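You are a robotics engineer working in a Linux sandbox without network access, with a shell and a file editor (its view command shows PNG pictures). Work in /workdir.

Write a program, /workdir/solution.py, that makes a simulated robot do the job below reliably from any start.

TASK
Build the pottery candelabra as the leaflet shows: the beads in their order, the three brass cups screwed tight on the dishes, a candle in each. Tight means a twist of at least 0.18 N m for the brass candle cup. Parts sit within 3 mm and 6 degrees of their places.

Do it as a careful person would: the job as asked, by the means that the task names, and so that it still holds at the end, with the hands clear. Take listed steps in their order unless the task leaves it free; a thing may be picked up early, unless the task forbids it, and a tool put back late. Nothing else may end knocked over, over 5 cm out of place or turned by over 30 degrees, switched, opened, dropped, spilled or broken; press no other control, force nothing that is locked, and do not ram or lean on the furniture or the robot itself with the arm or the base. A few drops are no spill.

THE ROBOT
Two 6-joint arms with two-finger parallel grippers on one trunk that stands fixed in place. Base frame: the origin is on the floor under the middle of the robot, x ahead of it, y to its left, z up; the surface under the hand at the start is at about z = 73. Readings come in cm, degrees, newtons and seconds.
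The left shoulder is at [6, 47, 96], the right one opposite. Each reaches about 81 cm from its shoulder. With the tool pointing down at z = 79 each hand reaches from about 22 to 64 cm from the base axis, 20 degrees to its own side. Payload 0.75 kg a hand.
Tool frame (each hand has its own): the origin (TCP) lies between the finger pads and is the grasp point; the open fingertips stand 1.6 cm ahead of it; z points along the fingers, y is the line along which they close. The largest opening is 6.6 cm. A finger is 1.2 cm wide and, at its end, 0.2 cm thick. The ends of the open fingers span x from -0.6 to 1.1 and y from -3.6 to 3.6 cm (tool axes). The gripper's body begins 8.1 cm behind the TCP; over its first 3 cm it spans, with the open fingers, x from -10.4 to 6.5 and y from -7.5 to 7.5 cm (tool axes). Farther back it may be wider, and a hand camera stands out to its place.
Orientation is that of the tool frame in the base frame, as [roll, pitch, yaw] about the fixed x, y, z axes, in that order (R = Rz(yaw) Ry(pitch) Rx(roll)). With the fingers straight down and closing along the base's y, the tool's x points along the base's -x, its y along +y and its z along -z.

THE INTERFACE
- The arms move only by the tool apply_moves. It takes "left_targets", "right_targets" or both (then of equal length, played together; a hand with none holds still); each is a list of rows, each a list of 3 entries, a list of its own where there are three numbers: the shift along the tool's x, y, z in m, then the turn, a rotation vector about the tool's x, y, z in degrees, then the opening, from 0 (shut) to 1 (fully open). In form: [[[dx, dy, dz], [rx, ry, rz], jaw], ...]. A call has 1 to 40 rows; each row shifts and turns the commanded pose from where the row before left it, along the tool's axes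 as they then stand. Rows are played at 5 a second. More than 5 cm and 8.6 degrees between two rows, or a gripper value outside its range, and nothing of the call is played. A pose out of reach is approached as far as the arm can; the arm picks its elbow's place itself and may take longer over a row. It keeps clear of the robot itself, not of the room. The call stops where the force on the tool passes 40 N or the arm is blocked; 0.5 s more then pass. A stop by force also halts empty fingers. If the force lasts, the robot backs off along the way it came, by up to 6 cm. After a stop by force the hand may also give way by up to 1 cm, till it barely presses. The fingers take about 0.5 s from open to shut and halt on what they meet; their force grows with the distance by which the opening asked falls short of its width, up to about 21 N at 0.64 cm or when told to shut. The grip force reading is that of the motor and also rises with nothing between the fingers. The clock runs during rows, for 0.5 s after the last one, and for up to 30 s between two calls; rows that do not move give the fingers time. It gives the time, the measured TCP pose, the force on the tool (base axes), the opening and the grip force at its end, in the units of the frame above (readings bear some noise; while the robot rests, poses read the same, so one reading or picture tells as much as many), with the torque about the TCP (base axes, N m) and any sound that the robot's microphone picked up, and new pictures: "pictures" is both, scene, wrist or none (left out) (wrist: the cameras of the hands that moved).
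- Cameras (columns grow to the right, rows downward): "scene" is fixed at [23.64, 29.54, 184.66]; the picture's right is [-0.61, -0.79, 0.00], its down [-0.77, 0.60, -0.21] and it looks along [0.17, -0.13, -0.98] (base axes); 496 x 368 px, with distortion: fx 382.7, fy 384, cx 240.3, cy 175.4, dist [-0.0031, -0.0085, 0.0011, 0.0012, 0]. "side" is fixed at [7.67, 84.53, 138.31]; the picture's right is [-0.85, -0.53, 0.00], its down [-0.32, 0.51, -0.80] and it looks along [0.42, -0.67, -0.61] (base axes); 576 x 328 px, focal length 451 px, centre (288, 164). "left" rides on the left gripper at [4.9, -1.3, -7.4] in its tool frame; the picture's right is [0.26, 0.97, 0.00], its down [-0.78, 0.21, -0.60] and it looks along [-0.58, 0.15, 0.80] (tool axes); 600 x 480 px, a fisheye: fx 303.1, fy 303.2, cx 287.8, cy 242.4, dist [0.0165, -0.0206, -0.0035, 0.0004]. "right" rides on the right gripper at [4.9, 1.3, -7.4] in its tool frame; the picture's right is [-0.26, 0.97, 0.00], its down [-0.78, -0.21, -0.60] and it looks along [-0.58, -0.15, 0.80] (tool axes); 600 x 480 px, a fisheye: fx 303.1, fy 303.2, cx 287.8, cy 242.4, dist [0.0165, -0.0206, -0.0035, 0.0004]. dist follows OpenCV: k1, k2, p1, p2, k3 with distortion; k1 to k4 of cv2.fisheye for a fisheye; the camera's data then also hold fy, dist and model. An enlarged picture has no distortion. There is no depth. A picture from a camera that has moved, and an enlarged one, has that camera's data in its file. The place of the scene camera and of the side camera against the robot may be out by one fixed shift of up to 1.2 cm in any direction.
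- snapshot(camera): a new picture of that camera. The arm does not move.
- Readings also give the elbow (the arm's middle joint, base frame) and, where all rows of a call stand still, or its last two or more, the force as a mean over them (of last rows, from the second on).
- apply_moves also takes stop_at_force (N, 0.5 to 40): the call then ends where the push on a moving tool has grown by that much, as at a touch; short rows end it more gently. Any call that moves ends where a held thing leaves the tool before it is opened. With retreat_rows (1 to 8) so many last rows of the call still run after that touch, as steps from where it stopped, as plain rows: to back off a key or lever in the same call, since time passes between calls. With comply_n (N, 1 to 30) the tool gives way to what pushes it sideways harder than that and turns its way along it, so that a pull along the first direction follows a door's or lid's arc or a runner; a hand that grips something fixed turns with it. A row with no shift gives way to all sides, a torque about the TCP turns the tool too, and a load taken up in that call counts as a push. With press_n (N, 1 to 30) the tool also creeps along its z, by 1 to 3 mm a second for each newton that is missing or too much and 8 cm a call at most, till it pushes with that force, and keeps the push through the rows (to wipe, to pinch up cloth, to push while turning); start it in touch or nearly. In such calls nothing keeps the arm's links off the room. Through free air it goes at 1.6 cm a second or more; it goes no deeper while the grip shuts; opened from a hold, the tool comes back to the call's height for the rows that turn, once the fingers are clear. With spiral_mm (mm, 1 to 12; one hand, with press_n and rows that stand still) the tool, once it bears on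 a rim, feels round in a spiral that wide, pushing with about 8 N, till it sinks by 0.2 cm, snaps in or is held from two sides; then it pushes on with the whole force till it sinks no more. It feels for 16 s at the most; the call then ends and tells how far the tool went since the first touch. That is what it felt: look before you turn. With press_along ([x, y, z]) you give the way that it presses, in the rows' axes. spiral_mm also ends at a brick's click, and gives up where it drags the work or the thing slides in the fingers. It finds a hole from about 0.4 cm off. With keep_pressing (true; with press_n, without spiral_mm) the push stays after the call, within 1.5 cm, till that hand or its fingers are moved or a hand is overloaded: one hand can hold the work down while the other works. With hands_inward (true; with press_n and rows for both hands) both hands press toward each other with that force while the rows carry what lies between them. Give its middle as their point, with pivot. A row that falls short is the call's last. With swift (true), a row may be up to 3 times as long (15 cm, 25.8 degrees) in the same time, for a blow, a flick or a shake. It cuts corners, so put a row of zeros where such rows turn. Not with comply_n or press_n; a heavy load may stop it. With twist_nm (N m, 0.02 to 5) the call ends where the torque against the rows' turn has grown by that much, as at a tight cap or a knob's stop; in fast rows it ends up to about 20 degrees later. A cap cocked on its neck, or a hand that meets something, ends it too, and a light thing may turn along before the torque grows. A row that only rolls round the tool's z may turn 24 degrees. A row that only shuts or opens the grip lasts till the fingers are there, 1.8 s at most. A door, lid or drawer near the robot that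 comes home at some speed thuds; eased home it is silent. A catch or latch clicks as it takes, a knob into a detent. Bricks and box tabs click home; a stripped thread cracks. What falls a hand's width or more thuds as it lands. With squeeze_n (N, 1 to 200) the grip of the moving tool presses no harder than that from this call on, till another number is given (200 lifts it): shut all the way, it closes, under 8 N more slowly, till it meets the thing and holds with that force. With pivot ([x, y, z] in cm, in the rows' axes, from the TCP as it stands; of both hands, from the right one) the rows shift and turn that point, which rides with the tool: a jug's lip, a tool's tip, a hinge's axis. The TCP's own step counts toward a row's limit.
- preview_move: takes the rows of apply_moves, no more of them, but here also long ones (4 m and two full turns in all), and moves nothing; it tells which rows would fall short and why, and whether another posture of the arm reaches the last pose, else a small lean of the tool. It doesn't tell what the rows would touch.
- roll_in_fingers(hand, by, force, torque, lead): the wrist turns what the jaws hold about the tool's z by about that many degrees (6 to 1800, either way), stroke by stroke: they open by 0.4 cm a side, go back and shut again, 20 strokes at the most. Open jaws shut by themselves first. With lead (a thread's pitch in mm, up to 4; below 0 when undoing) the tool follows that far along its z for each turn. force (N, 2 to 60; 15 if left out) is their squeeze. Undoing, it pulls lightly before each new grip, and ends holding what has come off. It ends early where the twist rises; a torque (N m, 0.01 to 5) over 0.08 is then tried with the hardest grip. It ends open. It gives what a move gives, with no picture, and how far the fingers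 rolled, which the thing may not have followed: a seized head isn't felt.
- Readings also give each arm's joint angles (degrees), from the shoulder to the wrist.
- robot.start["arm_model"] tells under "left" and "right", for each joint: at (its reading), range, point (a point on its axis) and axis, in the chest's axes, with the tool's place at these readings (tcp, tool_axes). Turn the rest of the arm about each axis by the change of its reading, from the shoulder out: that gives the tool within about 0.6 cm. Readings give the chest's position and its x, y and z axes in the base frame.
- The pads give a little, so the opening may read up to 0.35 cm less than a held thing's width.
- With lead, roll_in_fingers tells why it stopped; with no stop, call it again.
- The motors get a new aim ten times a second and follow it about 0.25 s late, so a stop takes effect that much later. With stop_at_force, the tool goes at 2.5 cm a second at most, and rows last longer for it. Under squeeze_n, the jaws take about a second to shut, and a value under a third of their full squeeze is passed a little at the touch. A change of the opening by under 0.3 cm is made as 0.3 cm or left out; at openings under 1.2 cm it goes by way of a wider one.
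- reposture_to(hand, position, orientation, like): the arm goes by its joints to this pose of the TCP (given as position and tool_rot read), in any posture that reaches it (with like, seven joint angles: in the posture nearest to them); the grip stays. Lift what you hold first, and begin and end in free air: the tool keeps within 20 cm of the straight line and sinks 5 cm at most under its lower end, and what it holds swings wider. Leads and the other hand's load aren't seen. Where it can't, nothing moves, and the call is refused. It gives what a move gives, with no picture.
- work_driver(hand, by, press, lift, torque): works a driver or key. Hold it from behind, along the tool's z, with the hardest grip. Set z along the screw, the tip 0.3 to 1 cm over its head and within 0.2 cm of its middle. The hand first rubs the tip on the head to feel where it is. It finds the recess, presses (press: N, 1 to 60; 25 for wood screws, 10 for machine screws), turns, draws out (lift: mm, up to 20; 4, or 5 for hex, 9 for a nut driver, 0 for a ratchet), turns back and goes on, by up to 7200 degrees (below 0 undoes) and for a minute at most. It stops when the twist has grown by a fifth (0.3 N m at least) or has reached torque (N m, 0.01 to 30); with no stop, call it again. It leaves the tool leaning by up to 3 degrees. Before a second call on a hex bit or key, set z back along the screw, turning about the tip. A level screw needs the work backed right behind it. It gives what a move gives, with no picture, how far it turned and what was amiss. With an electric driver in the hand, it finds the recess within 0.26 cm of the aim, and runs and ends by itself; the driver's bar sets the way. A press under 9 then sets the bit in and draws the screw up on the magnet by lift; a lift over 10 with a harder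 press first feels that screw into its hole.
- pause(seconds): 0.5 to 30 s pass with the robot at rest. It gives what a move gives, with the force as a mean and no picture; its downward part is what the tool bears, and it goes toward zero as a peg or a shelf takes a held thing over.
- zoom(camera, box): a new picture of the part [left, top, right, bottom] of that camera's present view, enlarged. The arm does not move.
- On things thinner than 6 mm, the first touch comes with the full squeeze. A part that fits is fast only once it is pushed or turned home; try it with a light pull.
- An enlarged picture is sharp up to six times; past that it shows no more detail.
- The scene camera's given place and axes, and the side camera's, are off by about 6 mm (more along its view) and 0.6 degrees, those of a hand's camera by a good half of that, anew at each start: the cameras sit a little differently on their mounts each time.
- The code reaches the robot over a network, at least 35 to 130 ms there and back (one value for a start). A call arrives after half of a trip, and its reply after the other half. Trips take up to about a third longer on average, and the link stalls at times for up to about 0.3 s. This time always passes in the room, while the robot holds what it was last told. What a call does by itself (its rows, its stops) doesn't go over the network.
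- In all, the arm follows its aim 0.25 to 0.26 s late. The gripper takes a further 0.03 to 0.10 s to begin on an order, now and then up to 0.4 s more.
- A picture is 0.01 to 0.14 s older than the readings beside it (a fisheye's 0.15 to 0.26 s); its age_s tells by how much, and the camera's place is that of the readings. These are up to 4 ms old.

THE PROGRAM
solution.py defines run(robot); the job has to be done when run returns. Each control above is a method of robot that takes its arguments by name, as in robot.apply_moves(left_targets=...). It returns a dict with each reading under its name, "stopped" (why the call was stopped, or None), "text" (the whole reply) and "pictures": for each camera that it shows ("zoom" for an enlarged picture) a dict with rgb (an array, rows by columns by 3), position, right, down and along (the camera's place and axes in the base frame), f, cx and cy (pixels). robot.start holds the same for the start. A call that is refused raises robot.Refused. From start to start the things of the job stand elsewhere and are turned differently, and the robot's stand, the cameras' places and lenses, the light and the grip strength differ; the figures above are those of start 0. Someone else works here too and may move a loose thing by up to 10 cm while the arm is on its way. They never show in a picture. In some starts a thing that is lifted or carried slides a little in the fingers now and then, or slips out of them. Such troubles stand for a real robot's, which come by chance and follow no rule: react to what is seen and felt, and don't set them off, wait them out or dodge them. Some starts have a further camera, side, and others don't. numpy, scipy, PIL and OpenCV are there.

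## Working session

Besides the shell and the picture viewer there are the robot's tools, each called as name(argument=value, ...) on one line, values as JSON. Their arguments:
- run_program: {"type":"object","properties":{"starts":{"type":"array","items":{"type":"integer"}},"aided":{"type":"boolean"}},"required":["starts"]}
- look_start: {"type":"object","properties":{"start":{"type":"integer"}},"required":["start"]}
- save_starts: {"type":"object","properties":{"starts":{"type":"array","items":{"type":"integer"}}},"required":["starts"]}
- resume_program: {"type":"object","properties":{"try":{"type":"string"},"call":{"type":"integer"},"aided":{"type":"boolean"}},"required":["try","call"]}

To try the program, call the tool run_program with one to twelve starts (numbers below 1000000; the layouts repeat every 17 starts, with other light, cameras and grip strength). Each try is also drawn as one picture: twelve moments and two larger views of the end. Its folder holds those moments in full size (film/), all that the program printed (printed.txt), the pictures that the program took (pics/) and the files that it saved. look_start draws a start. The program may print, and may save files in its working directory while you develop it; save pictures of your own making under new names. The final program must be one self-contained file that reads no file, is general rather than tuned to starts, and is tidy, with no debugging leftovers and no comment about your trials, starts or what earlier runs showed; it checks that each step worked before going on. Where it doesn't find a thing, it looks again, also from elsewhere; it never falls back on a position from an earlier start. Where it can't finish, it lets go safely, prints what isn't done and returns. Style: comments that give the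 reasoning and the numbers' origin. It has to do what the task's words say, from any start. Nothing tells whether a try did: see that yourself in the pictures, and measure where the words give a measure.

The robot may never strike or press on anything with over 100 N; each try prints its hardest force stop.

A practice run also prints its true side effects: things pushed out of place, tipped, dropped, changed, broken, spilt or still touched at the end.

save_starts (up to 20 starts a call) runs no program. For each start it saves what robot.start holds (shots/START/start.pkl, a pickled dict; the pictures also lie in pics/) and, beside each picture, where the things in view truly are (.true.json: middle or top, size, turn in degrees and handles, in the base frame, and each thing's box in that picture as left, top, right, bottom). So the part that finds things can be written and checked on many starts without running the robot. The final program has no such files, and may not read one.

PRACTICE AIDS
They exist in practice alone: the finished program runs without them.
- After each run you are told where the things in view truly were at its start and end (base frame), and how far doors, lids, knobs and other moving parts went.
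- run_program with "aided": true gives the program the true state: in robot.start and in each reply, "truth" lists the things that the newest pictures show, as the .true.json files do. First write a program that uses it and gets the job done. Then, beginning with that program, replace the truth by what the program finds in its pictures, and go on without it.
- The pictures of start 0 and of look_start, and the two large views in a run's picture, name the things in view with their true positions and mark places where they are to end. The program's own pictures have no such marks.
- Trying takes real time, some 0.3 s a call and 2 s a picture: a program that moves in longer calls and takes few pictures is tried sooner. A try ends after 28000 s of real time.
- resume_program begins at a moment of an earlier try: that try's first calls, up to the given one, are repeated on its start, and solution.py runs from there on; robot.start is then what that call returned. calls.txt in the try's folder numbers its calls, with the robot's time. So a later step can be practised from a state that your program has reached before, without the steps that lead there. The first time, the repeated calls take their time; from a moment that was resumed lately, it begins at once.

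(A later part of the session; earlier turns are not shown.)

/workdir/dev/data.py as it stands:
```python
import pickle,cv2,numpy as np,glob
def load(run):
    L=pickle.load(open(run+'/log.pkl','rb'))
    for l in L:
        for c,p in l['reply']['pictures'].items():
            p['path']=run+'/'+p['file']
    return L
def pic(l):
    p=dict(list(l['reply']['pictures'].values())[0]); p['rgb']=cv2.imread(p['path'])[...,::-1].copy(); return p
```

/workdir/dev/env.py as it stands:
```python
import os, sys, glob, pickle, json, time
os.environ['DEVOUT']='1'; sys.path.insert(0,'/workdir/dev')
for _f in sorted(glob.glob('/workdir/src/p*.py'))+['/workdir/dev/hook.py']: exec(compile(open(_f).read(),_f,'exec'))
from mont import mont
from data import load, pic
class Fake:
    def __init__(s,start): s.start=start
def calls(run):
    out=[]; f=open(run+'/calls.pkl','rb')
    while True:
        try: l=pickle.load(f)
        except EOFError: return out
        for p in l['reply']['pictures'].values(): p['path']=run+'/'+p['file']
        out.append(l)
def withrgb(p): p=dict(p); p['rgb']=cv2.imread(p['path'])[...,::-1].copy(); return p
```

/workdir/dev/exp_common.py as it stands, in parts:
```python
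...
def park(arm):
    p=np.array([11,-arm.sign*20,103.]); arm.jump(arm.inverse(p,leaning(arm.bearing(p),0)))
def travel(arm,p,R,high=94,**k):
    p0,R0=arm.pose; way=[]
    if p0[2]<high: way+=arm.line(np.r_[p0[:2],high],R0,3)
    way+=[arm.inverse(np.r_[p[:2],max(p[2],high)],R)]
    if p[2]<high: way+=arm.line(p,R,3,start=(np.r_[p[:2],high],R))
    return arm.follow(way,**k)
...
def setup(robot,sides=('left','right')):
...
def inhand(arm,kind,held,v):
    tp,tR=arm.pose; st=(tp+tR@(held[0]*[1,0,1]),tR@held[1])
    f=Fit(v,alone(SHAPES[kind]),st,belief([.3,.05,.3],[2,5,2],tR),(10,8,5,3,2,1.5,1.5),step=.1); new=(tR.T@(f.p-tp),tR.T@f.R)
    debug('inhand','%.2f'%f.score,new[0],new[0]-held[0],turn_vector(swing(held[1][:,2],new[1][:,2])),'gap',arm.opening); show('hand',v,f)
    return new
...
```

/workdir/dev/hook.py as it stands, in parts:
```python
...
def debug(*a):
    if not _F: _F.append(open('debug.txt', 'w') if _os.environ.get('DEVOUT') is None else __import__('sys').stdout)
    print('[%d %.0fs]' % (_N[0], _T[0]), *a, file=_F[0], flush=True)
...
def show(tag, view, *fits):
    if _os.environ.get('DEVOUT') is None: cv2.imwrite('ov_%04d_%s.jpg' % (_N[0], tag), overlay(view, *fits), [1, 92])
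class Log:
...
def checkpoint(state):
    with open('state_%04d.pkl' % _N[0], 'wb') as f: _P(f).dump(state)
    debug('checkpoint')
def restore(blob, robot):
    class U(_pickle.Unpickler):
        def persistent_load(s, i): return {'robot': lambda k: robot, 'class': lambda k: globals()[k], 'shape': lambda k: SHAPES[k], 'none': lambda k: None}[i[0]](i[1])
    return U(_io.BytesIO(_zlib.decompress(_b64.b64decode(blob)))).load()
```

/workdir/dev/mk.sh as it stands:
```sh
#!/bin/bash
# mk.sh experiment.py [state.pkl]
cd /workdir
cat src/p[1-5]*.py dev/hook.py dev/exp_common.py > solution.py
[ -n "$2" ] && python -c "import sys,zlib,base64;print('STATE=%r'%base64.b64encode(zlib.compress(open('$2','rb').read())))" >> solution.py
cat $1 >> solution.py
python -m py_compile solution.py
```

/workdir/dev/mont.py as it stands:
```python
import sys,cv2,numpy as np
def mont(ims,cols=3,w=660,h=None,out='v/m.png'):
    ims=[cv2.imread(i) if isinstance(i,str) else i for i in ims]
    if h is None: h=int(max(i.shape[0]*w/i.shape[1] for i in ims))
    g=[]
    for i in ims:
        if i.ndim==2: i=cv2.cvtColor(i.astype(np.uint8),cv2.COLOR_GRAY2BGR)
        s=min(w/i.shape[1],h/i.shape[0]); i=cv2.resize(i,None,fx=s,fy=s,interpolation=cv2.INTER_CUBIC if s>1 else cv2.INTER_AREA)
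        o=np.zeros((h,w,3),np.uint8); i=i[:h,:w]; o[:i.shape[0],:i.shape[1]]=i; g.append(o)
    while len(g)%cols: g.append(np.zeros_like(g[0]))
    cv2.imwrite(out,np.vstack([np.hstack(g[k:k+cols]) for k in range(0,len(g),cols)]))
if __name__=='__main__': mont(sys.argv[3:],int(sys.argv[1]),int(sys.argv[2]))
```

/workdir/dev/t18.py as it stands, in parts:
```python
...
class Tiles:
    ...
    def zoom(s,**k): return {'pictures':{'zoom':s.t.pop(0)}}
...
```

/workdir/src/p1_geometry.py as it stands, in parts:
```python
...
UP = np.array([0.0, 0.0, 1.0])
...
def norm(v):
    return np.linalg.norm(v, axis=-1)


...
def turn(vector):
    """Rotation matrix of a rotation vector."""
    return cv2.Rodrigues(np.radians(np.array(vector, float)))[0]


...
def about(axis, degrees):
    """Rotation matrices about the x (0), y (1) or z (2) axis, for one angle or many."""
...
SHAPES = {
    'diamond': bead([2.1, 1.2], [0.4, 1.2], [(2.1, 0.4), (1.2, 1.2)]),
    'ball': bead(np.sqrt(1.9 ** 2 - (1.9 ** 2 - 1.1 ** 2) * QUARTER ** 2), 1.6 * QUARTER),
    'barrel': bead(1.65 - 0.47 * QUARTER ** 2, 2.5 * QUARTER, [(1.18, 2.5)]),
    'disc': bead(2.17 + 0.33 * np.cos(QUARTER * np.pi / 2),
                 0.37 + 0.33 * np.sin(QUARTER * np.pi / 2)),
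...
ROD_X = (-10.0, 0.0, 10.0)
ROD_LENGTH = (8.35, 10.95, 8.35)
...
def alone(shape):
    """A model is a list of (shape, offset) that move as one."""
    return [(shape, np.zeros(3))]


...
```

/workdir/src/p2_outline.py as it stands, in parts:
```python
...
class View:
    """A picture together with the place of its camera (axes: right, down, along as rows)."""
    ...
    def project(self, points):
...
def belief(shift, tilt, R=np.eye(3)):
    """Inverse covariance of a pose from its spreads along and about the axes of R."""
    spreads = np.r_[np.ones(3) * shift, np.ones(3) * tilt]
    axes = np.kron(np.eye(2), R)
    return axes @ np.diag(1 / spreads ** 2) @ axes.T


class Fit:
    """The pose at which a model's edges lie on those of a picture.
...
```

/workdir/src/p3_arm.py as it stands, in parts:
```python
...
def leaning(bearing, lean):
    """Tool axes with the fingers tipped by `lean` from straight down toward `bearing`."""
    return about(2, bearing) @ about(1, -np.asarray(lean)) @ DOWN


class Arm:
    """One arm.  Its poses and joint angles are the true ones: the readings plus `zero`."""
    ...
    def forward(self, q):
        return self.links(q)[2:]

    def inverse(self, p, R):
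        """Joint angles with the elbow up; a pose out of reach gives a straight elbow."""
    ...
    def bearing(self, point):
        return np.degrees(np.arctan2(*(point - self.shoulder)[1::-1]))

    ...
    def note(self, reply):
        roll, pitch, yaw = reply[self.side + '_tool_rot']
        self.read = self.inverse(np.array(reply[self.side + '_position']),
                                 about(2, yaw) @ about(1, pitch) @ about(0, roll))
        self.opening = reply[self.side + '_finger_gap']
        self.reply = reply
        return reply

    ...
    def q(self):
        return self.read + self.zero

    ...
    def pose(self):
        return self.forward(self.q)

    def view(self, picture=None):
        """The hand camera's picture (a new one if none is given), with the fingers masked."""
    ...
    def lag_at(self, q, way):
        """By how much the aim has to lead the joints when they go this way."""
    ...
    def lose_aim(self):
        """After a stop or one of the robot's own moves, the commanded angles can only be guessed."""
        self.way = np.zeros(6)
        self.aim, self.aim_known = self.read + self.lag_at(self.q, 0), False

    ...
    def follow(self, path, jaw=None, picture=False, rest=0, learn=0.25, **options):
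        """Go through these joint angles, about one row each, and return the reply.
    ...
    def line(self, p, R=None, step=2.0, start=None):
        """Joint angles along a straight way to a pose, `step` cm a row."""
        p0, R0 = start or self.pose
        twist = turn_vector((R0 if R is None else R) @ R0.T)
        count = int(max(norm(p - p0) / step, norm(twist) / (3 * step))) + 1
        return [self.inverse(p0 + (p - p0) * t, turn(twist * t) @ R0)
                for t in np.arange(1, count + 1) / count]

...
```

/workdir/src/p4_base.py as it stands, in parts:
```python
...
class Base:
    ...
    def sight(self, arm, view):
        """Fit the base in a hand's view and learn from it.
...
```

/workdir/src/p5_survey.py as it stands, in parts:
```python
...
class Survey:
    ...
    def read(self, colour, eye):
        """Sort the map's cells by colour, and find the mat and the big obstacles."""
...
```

View /workdir/v/m.png

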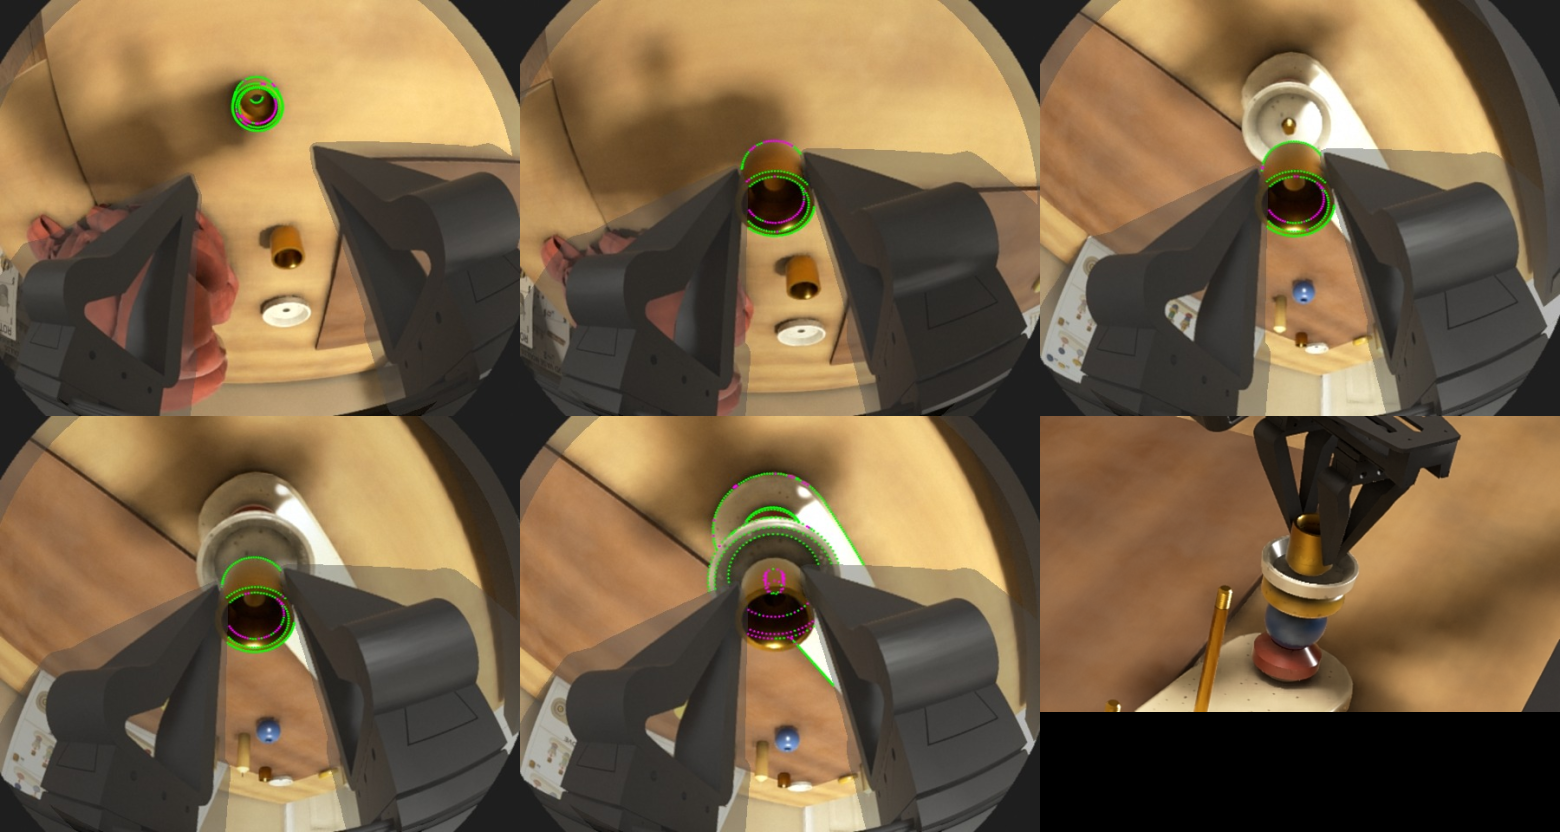

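```bash
cd /workdir && tail -5 runs/013_start26/calls.txt | cut -c1-200; cat > dev/e9.py <<'E'
def run(robot):
    robot=Log(robot); arms,base,things,i,held=restore(STATE,robot); arm=arms[1]
    def where():
        tp,tR=arm.pose; return base.R.T@(tp-base.p)-[ROD_X[i],0,ROD_LENGTH[i]]
    debug(where(),arm.q)
    for k in range(8):
        r=arm.note(robot.roll_in_fingers(hand='right',by=180,force=15,torque=.25,lead=1.25))
        debug(where(),arm.q,arm.opening,r['right_wrist_force'],r['right_moment'],r['stopped'],'|',r['text'].split('chest axes')[1].split('\n',1)[1:])
        t=robot.snapshot(camera='scene')['truth']; debug([(x['name'][:5],x['centre'],x['yaw']) for x in t if norm(np.array(x['centre'][:2])-arm.pose[0][:2])<11])
        if r['stopped'] or 'twist' in r['text'].split('chest axes')[1]: break
    u=robot.snapshot(camera='side')['pictures']['side']; q=View(u,np.array(u['position']),np.array([u[k] for k in ('right','down','along')])).project(arm.pose[0])
    robot.zoom(camera='side',box=[int(q[0]-40),int(q[1]-30),int(q[0]+40),int(q[1]+50)])
E
dev/mk.sh dev/e9.py runs/013_start26/state_0102.pkl
```

```text
100 186.9 s apply_moves
101 188.3 s apply_moves
102 189.6 s apply_moves
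103 189.7 s snapshot
104 190.1 s zoom
```

resume_program(try="013_start26", call=102, aided=true)

```text
start 26: the program ran to its end; ended at 241 s after 6 calls; force stops 0; side effects: candle dish0 is still touched; candle cup1 is still touched; picture: runs/014_start26/film.png
truly, at the start (base frame, cm): candelabra base middle [34.5, 5.7, 79.9], turned -100.0 degrees; diamond bead middle [43.2, 28.1, 75.1], turned -88.0 degrees; ball bead middle [39.6, -20.2, 75.5], turned -87.0 degrees; disc bead middle [60.1, 45.6, 74.4], turned 112.0 degrees; drip dish middle [49.6, -28.6, 74.5], turned -1.0 degrees; beeswax candle middle [63.2, 15.0, 77.3], turned -134.0 degrees; ball bead middle [35.5, 30.5, 74.6], turned 39.0 degrees; disc bead middle [58.1, 4.5, 74.6], turned -94.0 degrees; barrel bead middle [46.0, 36.3, 76.4], turned 90.0 degrees; drip dish middle [58.5, -39.9, 73.6], turned 73.0 degrees; beeswax candle middle [58.7, 18.0, 77.3], turned 63.0 degrees; diamond bead middle [41.8, -13.8, 75.1], turned -33.0 degrees; ball bead middle [52.9, 17.7, 75.5], turned 67.0 degrees; disc bead middle [37.8, -28.5, 74.3], turned -112.0 degrees; drip dish middle [70.1, 40.0, 74.5], turned -168.0 degrees; beeswax candle middle [53.1, 41.0, 77.3], turned -136.0 degrees
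truly, at the end (base frame, cm): candelabra base middle [34.5, 5.7, 79.9], turned -100.0 degrees; diamond bead middle [43.2, 28.1, 75.1], turned -87.0 degrees; ball bead middle [32.8, -4.2, 79.2], turned -37.0 degrees; disc bead middle [60.1, 45.6, 74.4], turned 112.0 degrees; drip dish middle [32.4, -4.2, 82.9], turned 42.0 degrees; beeswax candle middle [63.2, 15.0, 77.3], turned -134.0 degrees; ball bead middle [35.5, 30.5, 74.6], turned 39.0 degrees; disc bead middle [58.1, 4.5, 74.6], turned -94.0 degrees; barrel bead middle [46.0, 36.3, 76.4], turned 90.0 degrees; drip dish middle [58.5, -39.9, 73.6], turned 73.0 degrees; beeswax candle middle [58.7, 18.0, 77.3], turned 63.0 degrees; diamond bead middle [33.0, -4.2, 76.4], turned -18.0 degrees; ball bead middle [52.9, 17.7, 75.5], turned 67.0 degrees; disc bead middle [32.6, -4.3, 81.6], turned -40.0 degrees; drip dish middle [70.1, 40.0, 74.5], turned -168.0 degrees; beeswax candle middle [53.1, 41.0, 77.3], turned -136.0 degrees
```

```bash
cd /workdir && cat runs/014_start26/debug.txt; ls runs/014_start26; python dev/mont.py 1 700 $(ls runs/014_start26/im_*zoom.png | tail -1)
```

```text
[0 0s] [-0.03  0.03  2.17] [58.03 34.96 78.31 -1.94 65.16  1.81]
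[1 213s] [-0.09  0.01  2.27] [57.96 36.07 76.07 -1.58 67.96  0.98] 6.44 [-1.5, -1.7, 0.2] [-0.04, 0.0, 0.03] None | ['fingers rolled: 180.0\nstrokes: 3']
[2 213s] [('cande', [34.5, 5.7, 79.9], -100.0), ('ball ', [32.8, -4.2, 79.2], -37.0), ('drip ', [32.5, -4.3, 82.8], 34.0), ('diamo', [33.0, -4.2, 76.4], -18.0), ('disc ', [32.6, -4.3, 81.5], -44.0)]
[3 240s] [0.14 0.65 1.82] [ 57.78  35.96  77.2   -3.29  66.15 -28.3 ] 4.0 [1.9, -0.2, 1.3] [-0.06, -0.11, -0.01] the grip shut on nothing | ['fingers rolled: 150.0\nstrokes: 2\nstopped: the grip shut on nothing']
[4 240s] [('cande', [34.5, 5.7, 79.9], -100.0), ('ball ', [32.8, -4.2, 79.2], -37.0), ('drip ', [32.4, -4.2, 82.9], 42.0), ('diamo', [33.0, -4.2, 76.4], -18.0), ('disc ', [32.7, -4.3, 81.6], -40.0)]
calls.pkl
calls.txt
debug.txt
film
film.png
im_0002_scene.png
im_0004_scene.png
im_0005_side.png
im_0006_zoom.png
pics
printed.txt
solution.py
```

View /workdir/v/m.png

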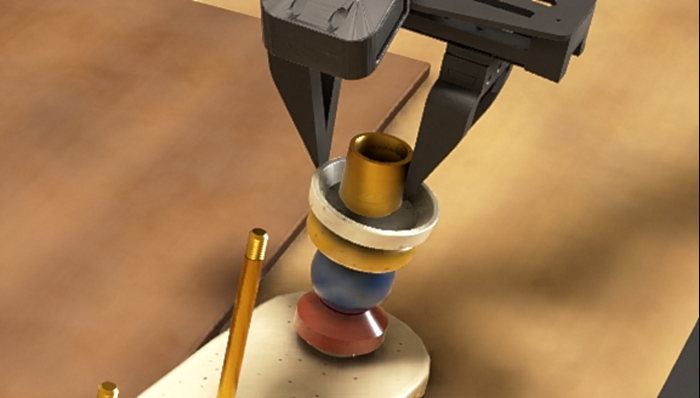

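```bash
cd /workdir && cat > dev/e9.py <<'E'
def run(robot):
    robot=Log(robot); arms,base,things,i,held=restore(STATE,robot); arm=arms[1]
    def where():
        tp,tR=arm.pose; return base.R.T@(tp-base.p)-[ROD_X[i],0,ROD_LENGTH[i]]
    def roll(by,step=24,**k):
        n=int(np.ceil(abs(by)/step)); r=arm.note(robot.apply_moves(right_targets=[[[0,0,0],[0,0,by/n],arm.jaw]]*n,pictures='none',**k))
        if r['stopped']: arm.lose_aim()
        else: arm.aim=arm.aim+np.eye(6)[5]*by*arm.sign
        debug('roll',by,where(),'q6 %.1f'%arm.q[5],'gap',arm.opening,r['right_wrist_force'],r['right_moment'],r['stopped']); return r
    debug(where(),arm.q,held[0]); done=False
    for k in range(6):
        while arm.q[5]*arm.sign<120:
            r=roll(48,12,twist_nm=.22)
            if r['stopped']: done=True; break
        v=arm.view(); inhand(arm,'cup',held,v)
        if done: break
        arm.follow([],jaw=3.6/6.6,rest=2); roll(-120-arm.q[5]*arm.sign)
        v=arm.view(); tp,tR=arm.pose; top=base.p+base.R@[ROD_X[i],0,ROD_LENGTH[i]+1.48-.5]
        f=Fit(v,alone(SHAPES['cup']),(top,base.R),belief([.2,.2,.3],2),(8,5,3,2,1.5,1.5),step=.1); debug('cup',f.score,base.R.T@(f.p-top)-[0,0,.5]); show('cup',v,f)
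        arm.follow([],jaw=0,rest=3); p,R=arm.pose
        arm.aim=arm.aim; r=arm.note(robot.apply_moves(right_targets=[[[0,0,.001],[0,0,0],0]],pictures='none')); arm.aim=arm.inverse(arm.forward(arm.aim)[0]+.1*arm.forward(arm.aim)[1][:,2],arm.forward(arm.aim)[1])
    u=robot.snapshot(camera='side')['pictures']['side']; q=View(u,np.array(u['position']),np.array([u[k] for k in ('right','down','along')])).project(arm.pose[0])
    robot.zoom(camera='side',box=[int(q[0]-40),int(q[1]-30),int(q[0]+40),int(q[1]+50)])
E
dev/mk.sh dev/e9.py runs/013_start26/state_0102.pkl
```

```text
(no output)
```

resume_program(try="013_start26", call=102)

```text
start 26: the program ran to its end; ended at 274 s after 61 calls; force stops 0; side effects: candle dish0 is still touched; candle cup1 is still touched; picture: runs/015_start26/film.png
truly, at the start (base frame, cm): candelabra base middle [34.5, 5.7, 79.9], turned -100.0 degrees; diamond bead middle [43.2, 28.1, 75.1], turned -88.0 degrees; ball bead middle [39.6, -20.2, 75.5], turned -87.0 degrees; disc bead middle [60.1, 45.6, 74.4], turned 112.0 degrees; drip dish middle [49.6, -28.6, 74.5], turned -1.0 degrees; beeswax candle middle [63.2, 15.0, 77.3], turned -134.0 degrees; ball bead middle [35.5, 30.5, 74.6], turned 39.0 degrees; disc bead middle [58.1, 4.5, 74.6], turned -94.0 degrees; barrel bead middle [46.0, 36.3, 76.4], turned 90.0 degrees; drip dish middle [58.5, -39.9, 73.6], turned 73.0 degrees; beeswax candle middle [58.7, 18.0, 77.3], turned 63.0 degrees; diamond bead middle [41.8, -13.8, 75.1], turned -33.0 degrees; ball bead middle [52.9, 17.7, 75.5], turned 67.0 degrees; disc bead middle [37.8, -28.5, 74.3], turned -112.0 degrees; drip dish middle [70.1, 40.0, 74.5], turned -168.0 degrees; beeswax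 candle middle [53.1, 41.0, 77.3], turned -136.0 degrees
truly, at the end (base frame, cm): candelabra base middle [35.0, 5.0, 79.9], turned -103.0 degrees; diamond bead middle [43.2, 28.1, 75.1], turned -87.0 degrees; ball bead middle [32.7, -4.7, 79.2], turned -36.0 degrees; disc bead middle [60.1, 45.7, 74.4], turned 112.0 degrees; drip dish middle [32.6, -4.7, 82.8], turned -47.0 degrees; beeswax candle middle [63.2, 15.0, 77.3], turned -134.0 degrees; ball bead middle [35.5, 30.5, 74.6], turned 39.0 degrees; disc bead middle [58.1, 4.5, 74.6], turned -94.0 degrees; barrel bead middle [46.0, 36.3, 76.4], turned 90.0 degrees; drip dish middle [58.5, -39.9, 73.6], turned 73.0 degrees; beeswax candle middle [58.7, 18.0, 77.3], turned 63.0 degrees; diamond bead middle [33.0, -4.7, 76.4], turned -22.0 degrees; ball bead middle [52.9, 17.7, 75.5], turned 67.0 degrees; disc bead middle [32.6, -4.8, 81.5], turned 154.0 degrees; drip dish middle [70.1, 40.0, 74.5], turned -168.0 degrees; beeswax candle middle [53.1, 41.0, 77.3], turned -136.0 degrees
```

```bash
cd /workdir && cat runs/015_start26/debug.txt | cut -c1-200
```

```text
[0 0s] [-0.03  0.03  2.17] [58.03 34.96 78.31 -1.94 65.16  1.81] [-0.   -0.01  1.1 ]
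[1 191s] roll 48 [-0.01  0.05  2.15] q6 49.1 gap 2.72 [-1.7, -2.9, 7.8] [0.09, -0.08, 0.06] None
[2 192s] roll 48 [-0.02  0.07  2.13] q6 97.0 gap 2.72 [-0.5, -2.1, 9.2] [0.01, 0.01, 0.05] None
[3 194s] roll 48 [-0.    0.06  2.11] q6 145.1 gap 2.72 [-1.5, -0.6, 6.4] [0.03, -0.03, 0.05] None
[4 194s] inhand 0.70 [-0.02 -0.01  1.08] [-0.02 -0.   -0.02] [-0.73  0.18 -0.01] gap 2.72
[6 200s] roll -265.45131370928596 [ 0.33 -0.03  1.65] q6 -119.3 gap 3.6 [-2.2, -2.1, 0.1] [0.04, -0.01, -0.02] None
[7 200s] cup 0.7297546924467724 [ 0.02 -0.02 -0.44]
[10 204s] roll 48 [ 0.08 -0.08  1.61] q6 -72.5 gap 2.72 [-0.3, 0.1, -0.3] [0.12, -0.09, 0.06] None
[11 206s] roll 48 [0.01 0.02 1.62] q6 -24.1 gap 2.72 [-0.1, 1.8, -0.3] [0.04, 0.03, 0.03] None
[12 207s] roll 48 [0.03 0.05 1.62] q6 23.7 gap 2.72 [0.1, 0.5, 1.9] [0.17, -0.05, 0.07] None
[13 209s] roll 48 [0.15 0.05 1.58] q6 71.4 gap 2.72 [0.1, -0.1, 0.9] [0.19, -0.09, 0.07] None
[14 210s] roll 48 [0.29 0.13 1.53] q6 119.5 gap 2.72 [-0.6, -2.1, 2.8] [0.12, -0.13, 0.08] None
[15 212s] roll 48 [0.32 0.02 1.51] q6 167.9 gap 2.72 [-1.4, -1.2, 4.1] [0.1, 0.07, 0.05] None
[16 212s] inhand 0.53 [-0.12 -0.03  1.06] [-0.12 -0.02 -0.04] [-1.21  2.35  0.01] gap 2.72
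[18 216s] roll -288.03124933923107 [0.29 0.09 1.45] q6 -119.2 gap 3.6 [-0.9, 0.4, 0.6] [0.02, 0.02, -0.04] None
[19 216s] cup 0.6789290437340918 [ 0.17 -0.01 -0.56]
[22 220s] roll 48 [0.25 0.03 1.43] q6 -72.4 gap 2.72 [-0.9, -1.3, 1.0] [0.1, 0.02, 0.04] None
[23 222s] roll 48 [0.25 0.02 1.41] q6 -24.6 gap 2.72 [-1.7, -1.3, -0.4] [0.07, -0.09, 0.06] None
[24 223s] roll 48 [ 0.24 -0.03  1.4 ] q6 23.7 gap 2.72 [-0.8, -0.4, 0.7] [0.13, 0.15, 0.04] None
[25 225s] roll 48 [ 0.22 -0.01  1.37] q6 71.5 gap 2.72 [-1.0, -0.4, 0.0] [0.18, 0.0, 0.05] None
[26 226s] roll 48 [0.24 0.05 1.33] q6 119.5 gap 2.72 [-1.6, -1.1, 1.5] [0.12, -0.08, 0.04] None
[27 228s] roll 48 [0.23 0.03 1.32] q6 167.6 gap 2.72 [-0.8, -0.1, -0.1] [0.09, 0.06, 0.06] None
[28 228s] inhand 0.53 [-0.15 -0.03  0.85] [-0.14 -0.02 -0.25] [ 0.52 -1.67 -0.01] gap 2.72
[30 232s] roll -287.9015385628268 [0.25 0.04 1.31] q6 -119.1 gap 3.6 [-0.4, -1.5, 1.1] [0.02, 0.02, -0.05] None
[31 232s] cup 0.4211250672966997 [ 0.16 -0.02 -0.48]
[34 236s] roll 48 [0.24 0.03 1.27] q6 -72.1 gap 2.72 [-1.1, -0.9, 1.2] [0.16, -0.04, 0.03] None
[35 238s] roll 48 [0.25 0.02 1.25] q6 -24.5 gap 2.68 [0.1, -0.7, 0.5] [0.01, 0.13, 0.02] None
[36 239s] roll 48 [0.28 0.03 1.21] q6 23.7 gap 2.64 [-1.5, -1.6, -0.1] [0.03, -0.01, 0.03] None
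[37 240s] roll 48 [ 0.23 -0.03  1.17] q6 71.5 gap 2.64 [0.4, 0.1, -0.1] [0.29, -0.01, 0.08] None
[38 242s] roll 48 [0.25 0.01 1.13] q6 119.5 gap 2.64 [-0.3, -0.9, 0.0] [0.15, -0.08, 0.04] None
[39 243s] roll 48 [ 0.25 -0.01  1.12] q6 167.8 gap 2.64 [-0.8, 1.0, 0.3] [0.05, 0.08, 0.02] None
[40 243s] inhand 0.48 [-0.17 -0.03  0.74] [-0.17 -0.02 -0.36] [ 0.32 -1.81 -0.01] gap 2.64
[42 252s] roll -287.9462061369992 [0.26 0.01 1.16] q6 -119.2 gap 3.64 [-0.2, 0.7, 2.2] [-0.01, -0.03, -0.02] None
[43 252s] cup 0.3384205014787737 [ 0.14 -0.07 -0.68]
[46 257s] roll 48 [0.23 0.   1.1 ] q6 -72.3 gap 2.68 [-1.7, -0.4, 1.1] [0.27, -0.08, 0.07] None
[47 258s] roll 48 [0.24 0.02 1.08] q6 -24.7 gap 2.68 [-0.8, -0.8, 0.7] [0.09, -0.08, 0.35] None
[48 260s] roll 48 [ 0.53 -0.32  1.08] q6 23.1 gap 2.64 [-4.7, -6.1, 9.0] [0.05, 0.06, 0.34] None
[49 261s] roll 48 [ 0.22 -0.5   1.05] q6 71.1 gap 2.64 [-2.9, -0.8, 0.9] [0.28, 0.01, 0.36] None
[50 262s] roll 48 [-0.09 -0.43  1.04] q6 118.9 gap 2.6 [2.4, 4.1, 0.3] [-0.06, 0.08, 0.4] None
[51 264s] roll 48 [-0.01 -0.16  1.04] q6 166.6 gap 2.56 [0.0, 2.3, -0.4] [0.09, 0.01, 0.66] None
[52 264s] inhand 0.31 [0.12 0.01 1.25] [0.12 0.02 0.15] [ 0.25 -0.95 -0.01] gap 2.56
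[54 269s] roll -288.08553638670253 [0.42 0.01 1.04] q6 -119.2 gap 3.48 [-1.4, -0.8, 2.8] [-0.09, 0.08, -0.11] None
[55 269s] cup 0.26161911660811765 [ 0.13 -0.04 -0.63]
[58 273s] roll 48 [0.47 0.49 1.02] q6 -109.8 gap 2.64 [2.1, 2.0, -0.2] [-0.03, -0.07, -0.33] stopped in row 3 (right hand): the torque grew by the amount asked; the commanded pose is now the measured 
[59 273s] inhand 0.29 [0.09 0.01 0.82] [ 0.09  0.02 -0.28] [0.53 3.38 0.04] gap 2.64
```

```bash
cd /workdir && python - <<'E'
exec(open('dev/env.py').read())
L=calls('runs/015_start26')
print(set(k for l in L for k in l['reply']))
print([ (i,l['reply']['text'].split('\n')[-1][:80]) for i,l in enumerate(L) if 'sound' in l['reply']['text'] or 'hear' in l['reply']['text']])
E
cat > dev/e10.py <<'E'
def run(robot):
    robot=Log(robot); arms,base,things=setup(robot,('left',)); arm=arms[0]
    p=base.p+base.R@[0,0,4]; R=leaning(arm.bearing(p),35); g=np.array([.3,0,.5])
    r=travel(arm,p-R@g-R[:,2]*7,R,jaw=.5,picture=True,rest=3); B=base.sight(arm,arm.view(r['pictures']['left'])); p=B[0]+B[1]@[0,0,4]
    arm.follow(arm.line(p-R@g,R,1),learn=0); arm.follow([],jaw=0,rest=4); debug('gap',arm.opening,arm.reply['left_wrist_force'])
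    checkpoint((arms,base,things))
    p0,R0=arm.pose; r=arm.follow(arm.line(p0+3*UP,R0,.5),learn=0,rest=3,picture=True); debug('lifted',arm.pose[0]-p0,r['left_wrist_force'],r['left_moment'],r['stopped'])
    debug(robot.snapshot(camera='scene')['truth'][0])
    p1=p0+[-17,3,3]; R1=about(2,-35)@R0
    r=arm.follow(arm.line(p1,R1,1),learn=0,rest=3); debug('moved',arm.pose[0]-p1,r['left_wrist_force'],r['left_moment'],r['stopped'])
    debug(robot.snapshot(camera='scene')['truth'][0])
    r=arm.follow(arm.line(p1-3.9*UP,R1,.5),learn=0,rest=3); debug('down',arm.pose[0]-p1,r['left_wrist_force'],r['left_moment'],r['stopped'])
    arm.follow([],jaw=.5,rest=3); p,R=arm.pose; arm.follow(arm.line(p-R[:,2]*8)); travel(arm,p-R[:,2]*8+15*UP,R); park(arm)
E
dev/mk.sh dev/e10.py
```

```text
{'left_wrist_force', 'chest axes', 'taken', 'right_tool_rot', 'pictures', 'right_elbow', 'chest position', 'right_joint angles', 'time_s', 'left_moment', 'left_elbow', 'right_moment', 'stopped', 'right_position', 'left_finger_gap', 'text', 'left_position', 'right_grasp_force', 'right_wrist_force', 'left_joint angles', 'stopped in row 3 (right hand)', 'right_mean force', '4.10 times; it has an f, cx and cy of its own', 'left_mean force', 'arm_model', 'left_tool_rot', "right joints allow a turn about the tool's z of", 'right_finger_gap', 'left_grasp_force'}
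[]
```

run_program(starts=[2], aided=true)

```text
start 2: the program ran to its end; ended at 54 s after 30 calls; force stops 0; side effects: none; picture: runs/016_start2/film.png
truly, at the start (base frame, cm): candelabra base middle [48.0, 0.0, 80.3], turned -90.0 degrees; diamond bead middle [35.0, 4.8, 74.2], turned -111.0 degrees; ball bead middle [60.4, -45.9, 74.6], turned 93.0 degrees; disc bead middle [50.4, 36.8, 74.6], turned -139.0 degrees; drip dish middle [52.2, -31.0, 74.5], turned -7.0 degrees; beeswax candle middle [68.5, 9.2, 77.3], turned 20.0 degrees; ball bead middle [28.7, 29.8, 74.6], turned 81.0 degrees; disc bead middle [58.4, -3.2, 74.6], turned 95.0 degrees; barrel bead middle [33.2, 43.8, 75.5], turned -70.0 degrees; drip dish middle [62.0, -29.2, 74.5], turned -141.0 degrees; beeswax candle middle [55.2, -17.2, 77.3], turned 10.0 degrees; diamond bead middle [47.9, -21.6, 75.1], turned 85.0 degrees; ball bead middle [62.0, 8.3, 75.5], turned -133.0 degrees; disc bead middle [25.7, -35.8, 73.7], turned 57.0 degrees; drip dish middle [72.9, 27.3, 74.3], turned -53.0 degrees; beeswax candle middle [61.1, 28.1, 77.3], turned 131.0 degrees
truly, at the end (base frame, cm): candelabra base middle [30.6, 3.4, 79.9], turned -117.0 degrees; diamond bead middle [25.0, 8.2, 74.2], turned -106.0 degrees; ball bead middle [60.4, -45.9, 74.6], turned 93.0 degrees; disc bead middle [50.4, 36.8, 74.6], turned -139.0 degrees; drip dish middle [52.2, -31.0, 74.5], turned -7.0 degrees; beeswax candle middle [68.5, 9.2, 77.3], turned 20.0 degrees; ball bead middle [28.7, 29.8, 74.6], turned 81.0 degrees; disc bead middle [58.4, -3.2, 74.6], turned 94.0 degrees; barrel bead middle [33.2, 43.8, 75.5], turned -70.0 degrees; drip dish middle [62.0,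 -29.2, 74.5], turned -141.0 degrees; beeswax candle middle [55.2, -17.2, 77.3], turned 10.0 degrees; diamond bead middle [47.9, -21.6, 75.1], turned 85.0 degrees; ball bead middle [62.0, 8.3, 75.5], turned -133.0 degrees; disc bead middle [25.7, -35.8, 73.7], turned 57.0 degrees; drip dish middle [72.9, 27.3, 74.3], turned -53.0 degrees; beeswax candle middle [61.1, 28.1, 77.3], turned 131.0 degrees
```

```bash
cd /workdir && cat runs/016_start2/debug.txt | cut -c1-220
```

```text
[11 3s] base in map 0.85 90
[13 15s] camera left [ 0.54 -0.13 -0.37] [ 0.01 -0.03 -0.03] [np.float64(0.96), np.float64(0.81)]
[13 15s] sight left score 0.90 len 99 doubt 3.80 [-1.93 -0.23  0.2  -1.35  1.3  -1.25]
[14 19s] sight left score 0.92 len 98 doubt 0.25 [-0.16 -0.11  0.06 -0.24  0.44 -0.06]
[15 22s] sight left score 0.87 len 112 doubt 0.52 [ 0.23 -0.05 -0.02  0.19 -0.52  0.3 ]
[16 25s] sight left score 0.87 len 115 doubt 0.21 [ 0.05  0.17 -0.13  0.43 -0.06  0.11]
[17 28s] sight left score 0.85 len 127 doubt 0.21 [ 0.07  0.01  0.04  0.02 -0.1  -0.02]
[19 34s] sight left score 0.82 len 85 doubt 0.19 [ 0.01  0.08  0.05  0.07 -0.17  0.2 ]
[21 38s] gap 0.76 [-4.6, 3.3, 2.0]
[21 38s] checkpoint
[22 40s] lifted [-0.45  0.58  0.03] [4.8, -5.6, -12.1] [-0.15, -0.02, 0.0] None
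[23 40s] {'name': 'candelabra base', 'centre': [47.5, 0.6, 80.4], 'size': [28.4, 8.8, 12.9], 'yaw': -89.0, 'tilt': 0, 'foot_top_z': [73.9, 86.8]}
[24 45s] moved [-0.62  0.72 -1.78] [3.0, -3.6, -13.1] [-0.01, 0.04, -0.02] None
[25 45s] {'name': 'candelabra base', 'centre': [30.5, 4.1, 81.5], 'size': [28.4, 8.8, 12.9], 'yaw': -120.0, 'tilt': 1, 'foot_top_z': [74.7, 88.2]}
[26 47s] down [-0.2  -0.26 -3.45] [-8.4, 13.9, 15.2] [0.2, 0.13, 0.0] None
```

```bash
cd /workdir && cat > dev/lagdata.py <<'E'
def lagdata(run,side):
    L=calls(run); arm=Arm(Fake(L[0]['reply']),side); cmd=None; out=[]
    for i,l in enumerate(L):
        r=l['reply']; a=l['args']
        if l['call']=='reposture_to' and a['hand']==side: o=a['orientation']; cmd=(np.array(a['position']),about(2,o[2])@about(1,o[1])@about(0,o[0])); arm.note(r)
        elif l['call']=='apply_moves' and side+'_targets' in a:
            last=arm.read.copy(); arm.note(r)
            if cmd is None: continue
            p,R=cmd; aims=[arm.inverse(p,R)]
            for s,t,j in a[side+'_targets']: p=p+R@np.array(s)*100; R=R@turn(t); aims.append(arm.inverse(p,R))
            cmd=(p,R)
            if r['stopped']: cmd=None; continue
            out.append(dict(i=i,aims=np.array(aims),read=arm.read.copy(),last=last,sag=arm.lag_at(arm.read,0),fr=arm.lag_at(arm.read,1)-arm.lag_at(arm.read,0),gap=arm.opening,force=r[side+'_wrist_force']))
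    return out
E
cat > /tmp/a.py <<'E'
exec(open('dev/env.py').read()); exec(open('dev/lagdata.py').read())
for d in lagdata('runs/013_start26','right'):
    if 29<=d['i']<=39 or 46<=d['i']<=56: print(d['i'],'daim',d['aims'][-1]-d['aims'][0],'dread',d['read']-d['last'],'lead',d['aims'][-1]-d['read']-d['sag'])
print(d['fr'])
E
python /tmp/a.py
```

```text
29 daim [ 0.09 -8.04 -0.28 -0.09  6.99 -0.14] dread [ 0.04 -6.52 -0.77  0.5   7.29 -0.67] lead [ 0.21 -0.81 -0.22 -0.21 -0.18  0.18]
30 daim [17.18 -8.22 -2.85 -5.87 11.07  5.59] dread [17.38 -9.86 -3.05 -6.04 10.59  5.7 ] lead [ 0.01  0.78  0.05 -0.05  0.32  0.06]
31 daim [-0.59  4.75 -0.81 -1.45 -4.6   1.23] dread [-0.13  4.86 -0.17 -1.37 -3.92  1.38] lead [-0.45  0.71 -0.61 -0.13 -0.38 -0.09]
32 daim [-0.24  0.73  1.27  0.23 -1.34 -0.53] dread [-0.11  0.48  0.64 -0.15 -1.92  0.18] lead [-0.57  0.96  0.01  0.25  0.21 -0.8 ]
33 daim [-0.08  0.01 -0.82  0.04  0.2  -0.15] dread [-0.25  0.35 -0.23  0.4   0.53 -0.8 ] lead [-0.4   0.63 -0.58 -0.12 -0.12 -0.16]
34 daim [-0.03 -1.61  0.46 -0.02 -0.12  0.42] dread [ 0.05 -0.47  0.01 -0.24 -0.22  0.27] lead [-0.48 -0.52 -0.12  0.1  -0.01 -0.01]
35 daim [-0.05  1.46  0.32 -0.03  0.01 -0.31] dread [-0.06  0.07  0.06  0.1  -0.23 -0.03] lead [-0.48  0.87  0.14 -0.03  0.23 -0.29]
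36 daim [-0.03  0.05 -0.2   0.04  0.03 -0.04] dread [-0.15  0.2  -0.01  0.06  0.2  -0.12] lead [-0.36  0.72 -0.05 -0.06  0.06 -0.21]
37 daim [ 0.67 -1.43 -0.12 -0.06  0.02  0.27] dread [ 0.14 -0.02  0.07  0.08 -0.04  0.07] lead [ 0.18 -0.69 -0.23 -0.2   0.13 -0.01]
38 daim [-0.68  2.51  0.64 -0.37 -1.44  0.33] dread [-0.2   1.02  0.3  -0.25 -1.54 -0.04] lead [-0.3   0.8   0.1  -0.33  0.24  0.36]
39 daim [ -0.38   9.54  -0.    -2.93 -10.15   3.  ] dread [-0.54  9.81  0.35 -2.42 -9.61  2.48] lead [-0.15  0.58 -0.32 -0.84 -0.31  0.88]
46 daim [-0.16 -8.88 -0.56  7.43  7.32 -8.34] dread [-0.19 -7.35 -0.61  7.93  7.28 -8.73] lead [-0.18 -0.68 -0.48 -0.14 -0.17 -0.08]
47 daim [ 16.65  -3.   -13.33  19.6    8.28 -51.29] dread [ 16.04  -4.29 -14.03  19.9    8.08 -51.94] lead [ 0.43  0.67  0.35 -0.44  0.12  0.56]
48 daim [-0.84  4.85 -0.32 -0.63 -4.69  0.52] dread [-0.25  5.06  0.15 -1.01 -4.6   0.79] lead [-0.16  0.51 -0.14 -0.07  0.02  0.3 ]
49 daim [ 0.18  0.93  0.58  0.39 -0.98 -0.61] dread [-0.01  0.99  0.06 -0.04 -1.06 -0.09] lead [ 0.03  0.46  0.37  0.37  0.11 -0.22]
50 daim [ 0.31 -1.41  0.03  0.12  0.13 -0.04] dread [ 0.03 -0.05  0.06  0.19  0.18 -0.15] lead [ 0.32 -0.9   0.34  0.29  0.05 -0.11]
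51 daim [ 0.01 -0.12  0.03  0.14 -0.04 -0.  ] dread [ 0.08 -0.18  0.07 -0.03  0.22  0.08] lead [ 0.24 -0.84  0.3   0.46 -0.2  -0.19]
52 daim [-0.45 -0.03 -0.17  0.16 -0.09 -0.04] dread [-0.01 -0.06  0.    0.31 -0.05 -0.18] lead [-0.19 -0.81  0.12  0.32 -0.24 -0.05]
53 daim [-0.14  0.03 -0.23  0.   -0.1   0.49] dread [-0.12 -0.11 -0.03  0.53 -0.45  0.02] lead [-0.22 -0.67 -0.07 -0.21  0.11  0.42]
54 daim [ 0.51  1.46  0.09 -0.56  0.13  0.04] dread [ 0.    0.03 -0.08 -0.62 -0.14  0.36] lead [ 0.28  0.76  0.1  -0.15  0.38  0.09]
55 daim [ 0.03  1.17  0.73 -0.15 -1.52 -0.28] dread [ 0.01  1.21  0.39 -0.   -1.12 -0.2 ] lead [ 0.3   0.72  0.43 -0.29 -0.02  0.01]
56 daim [-0.83  6.26  1.05 -1.33 -7.26  1.62] dread [-0.32  6.2   1.03 -1.53 -7.41  1.49] lead [-0.21  0.81  0.4  -0.08  0.12  0.13]
[0.24 0.81 0.4  0.16 0.17 0.33]
```

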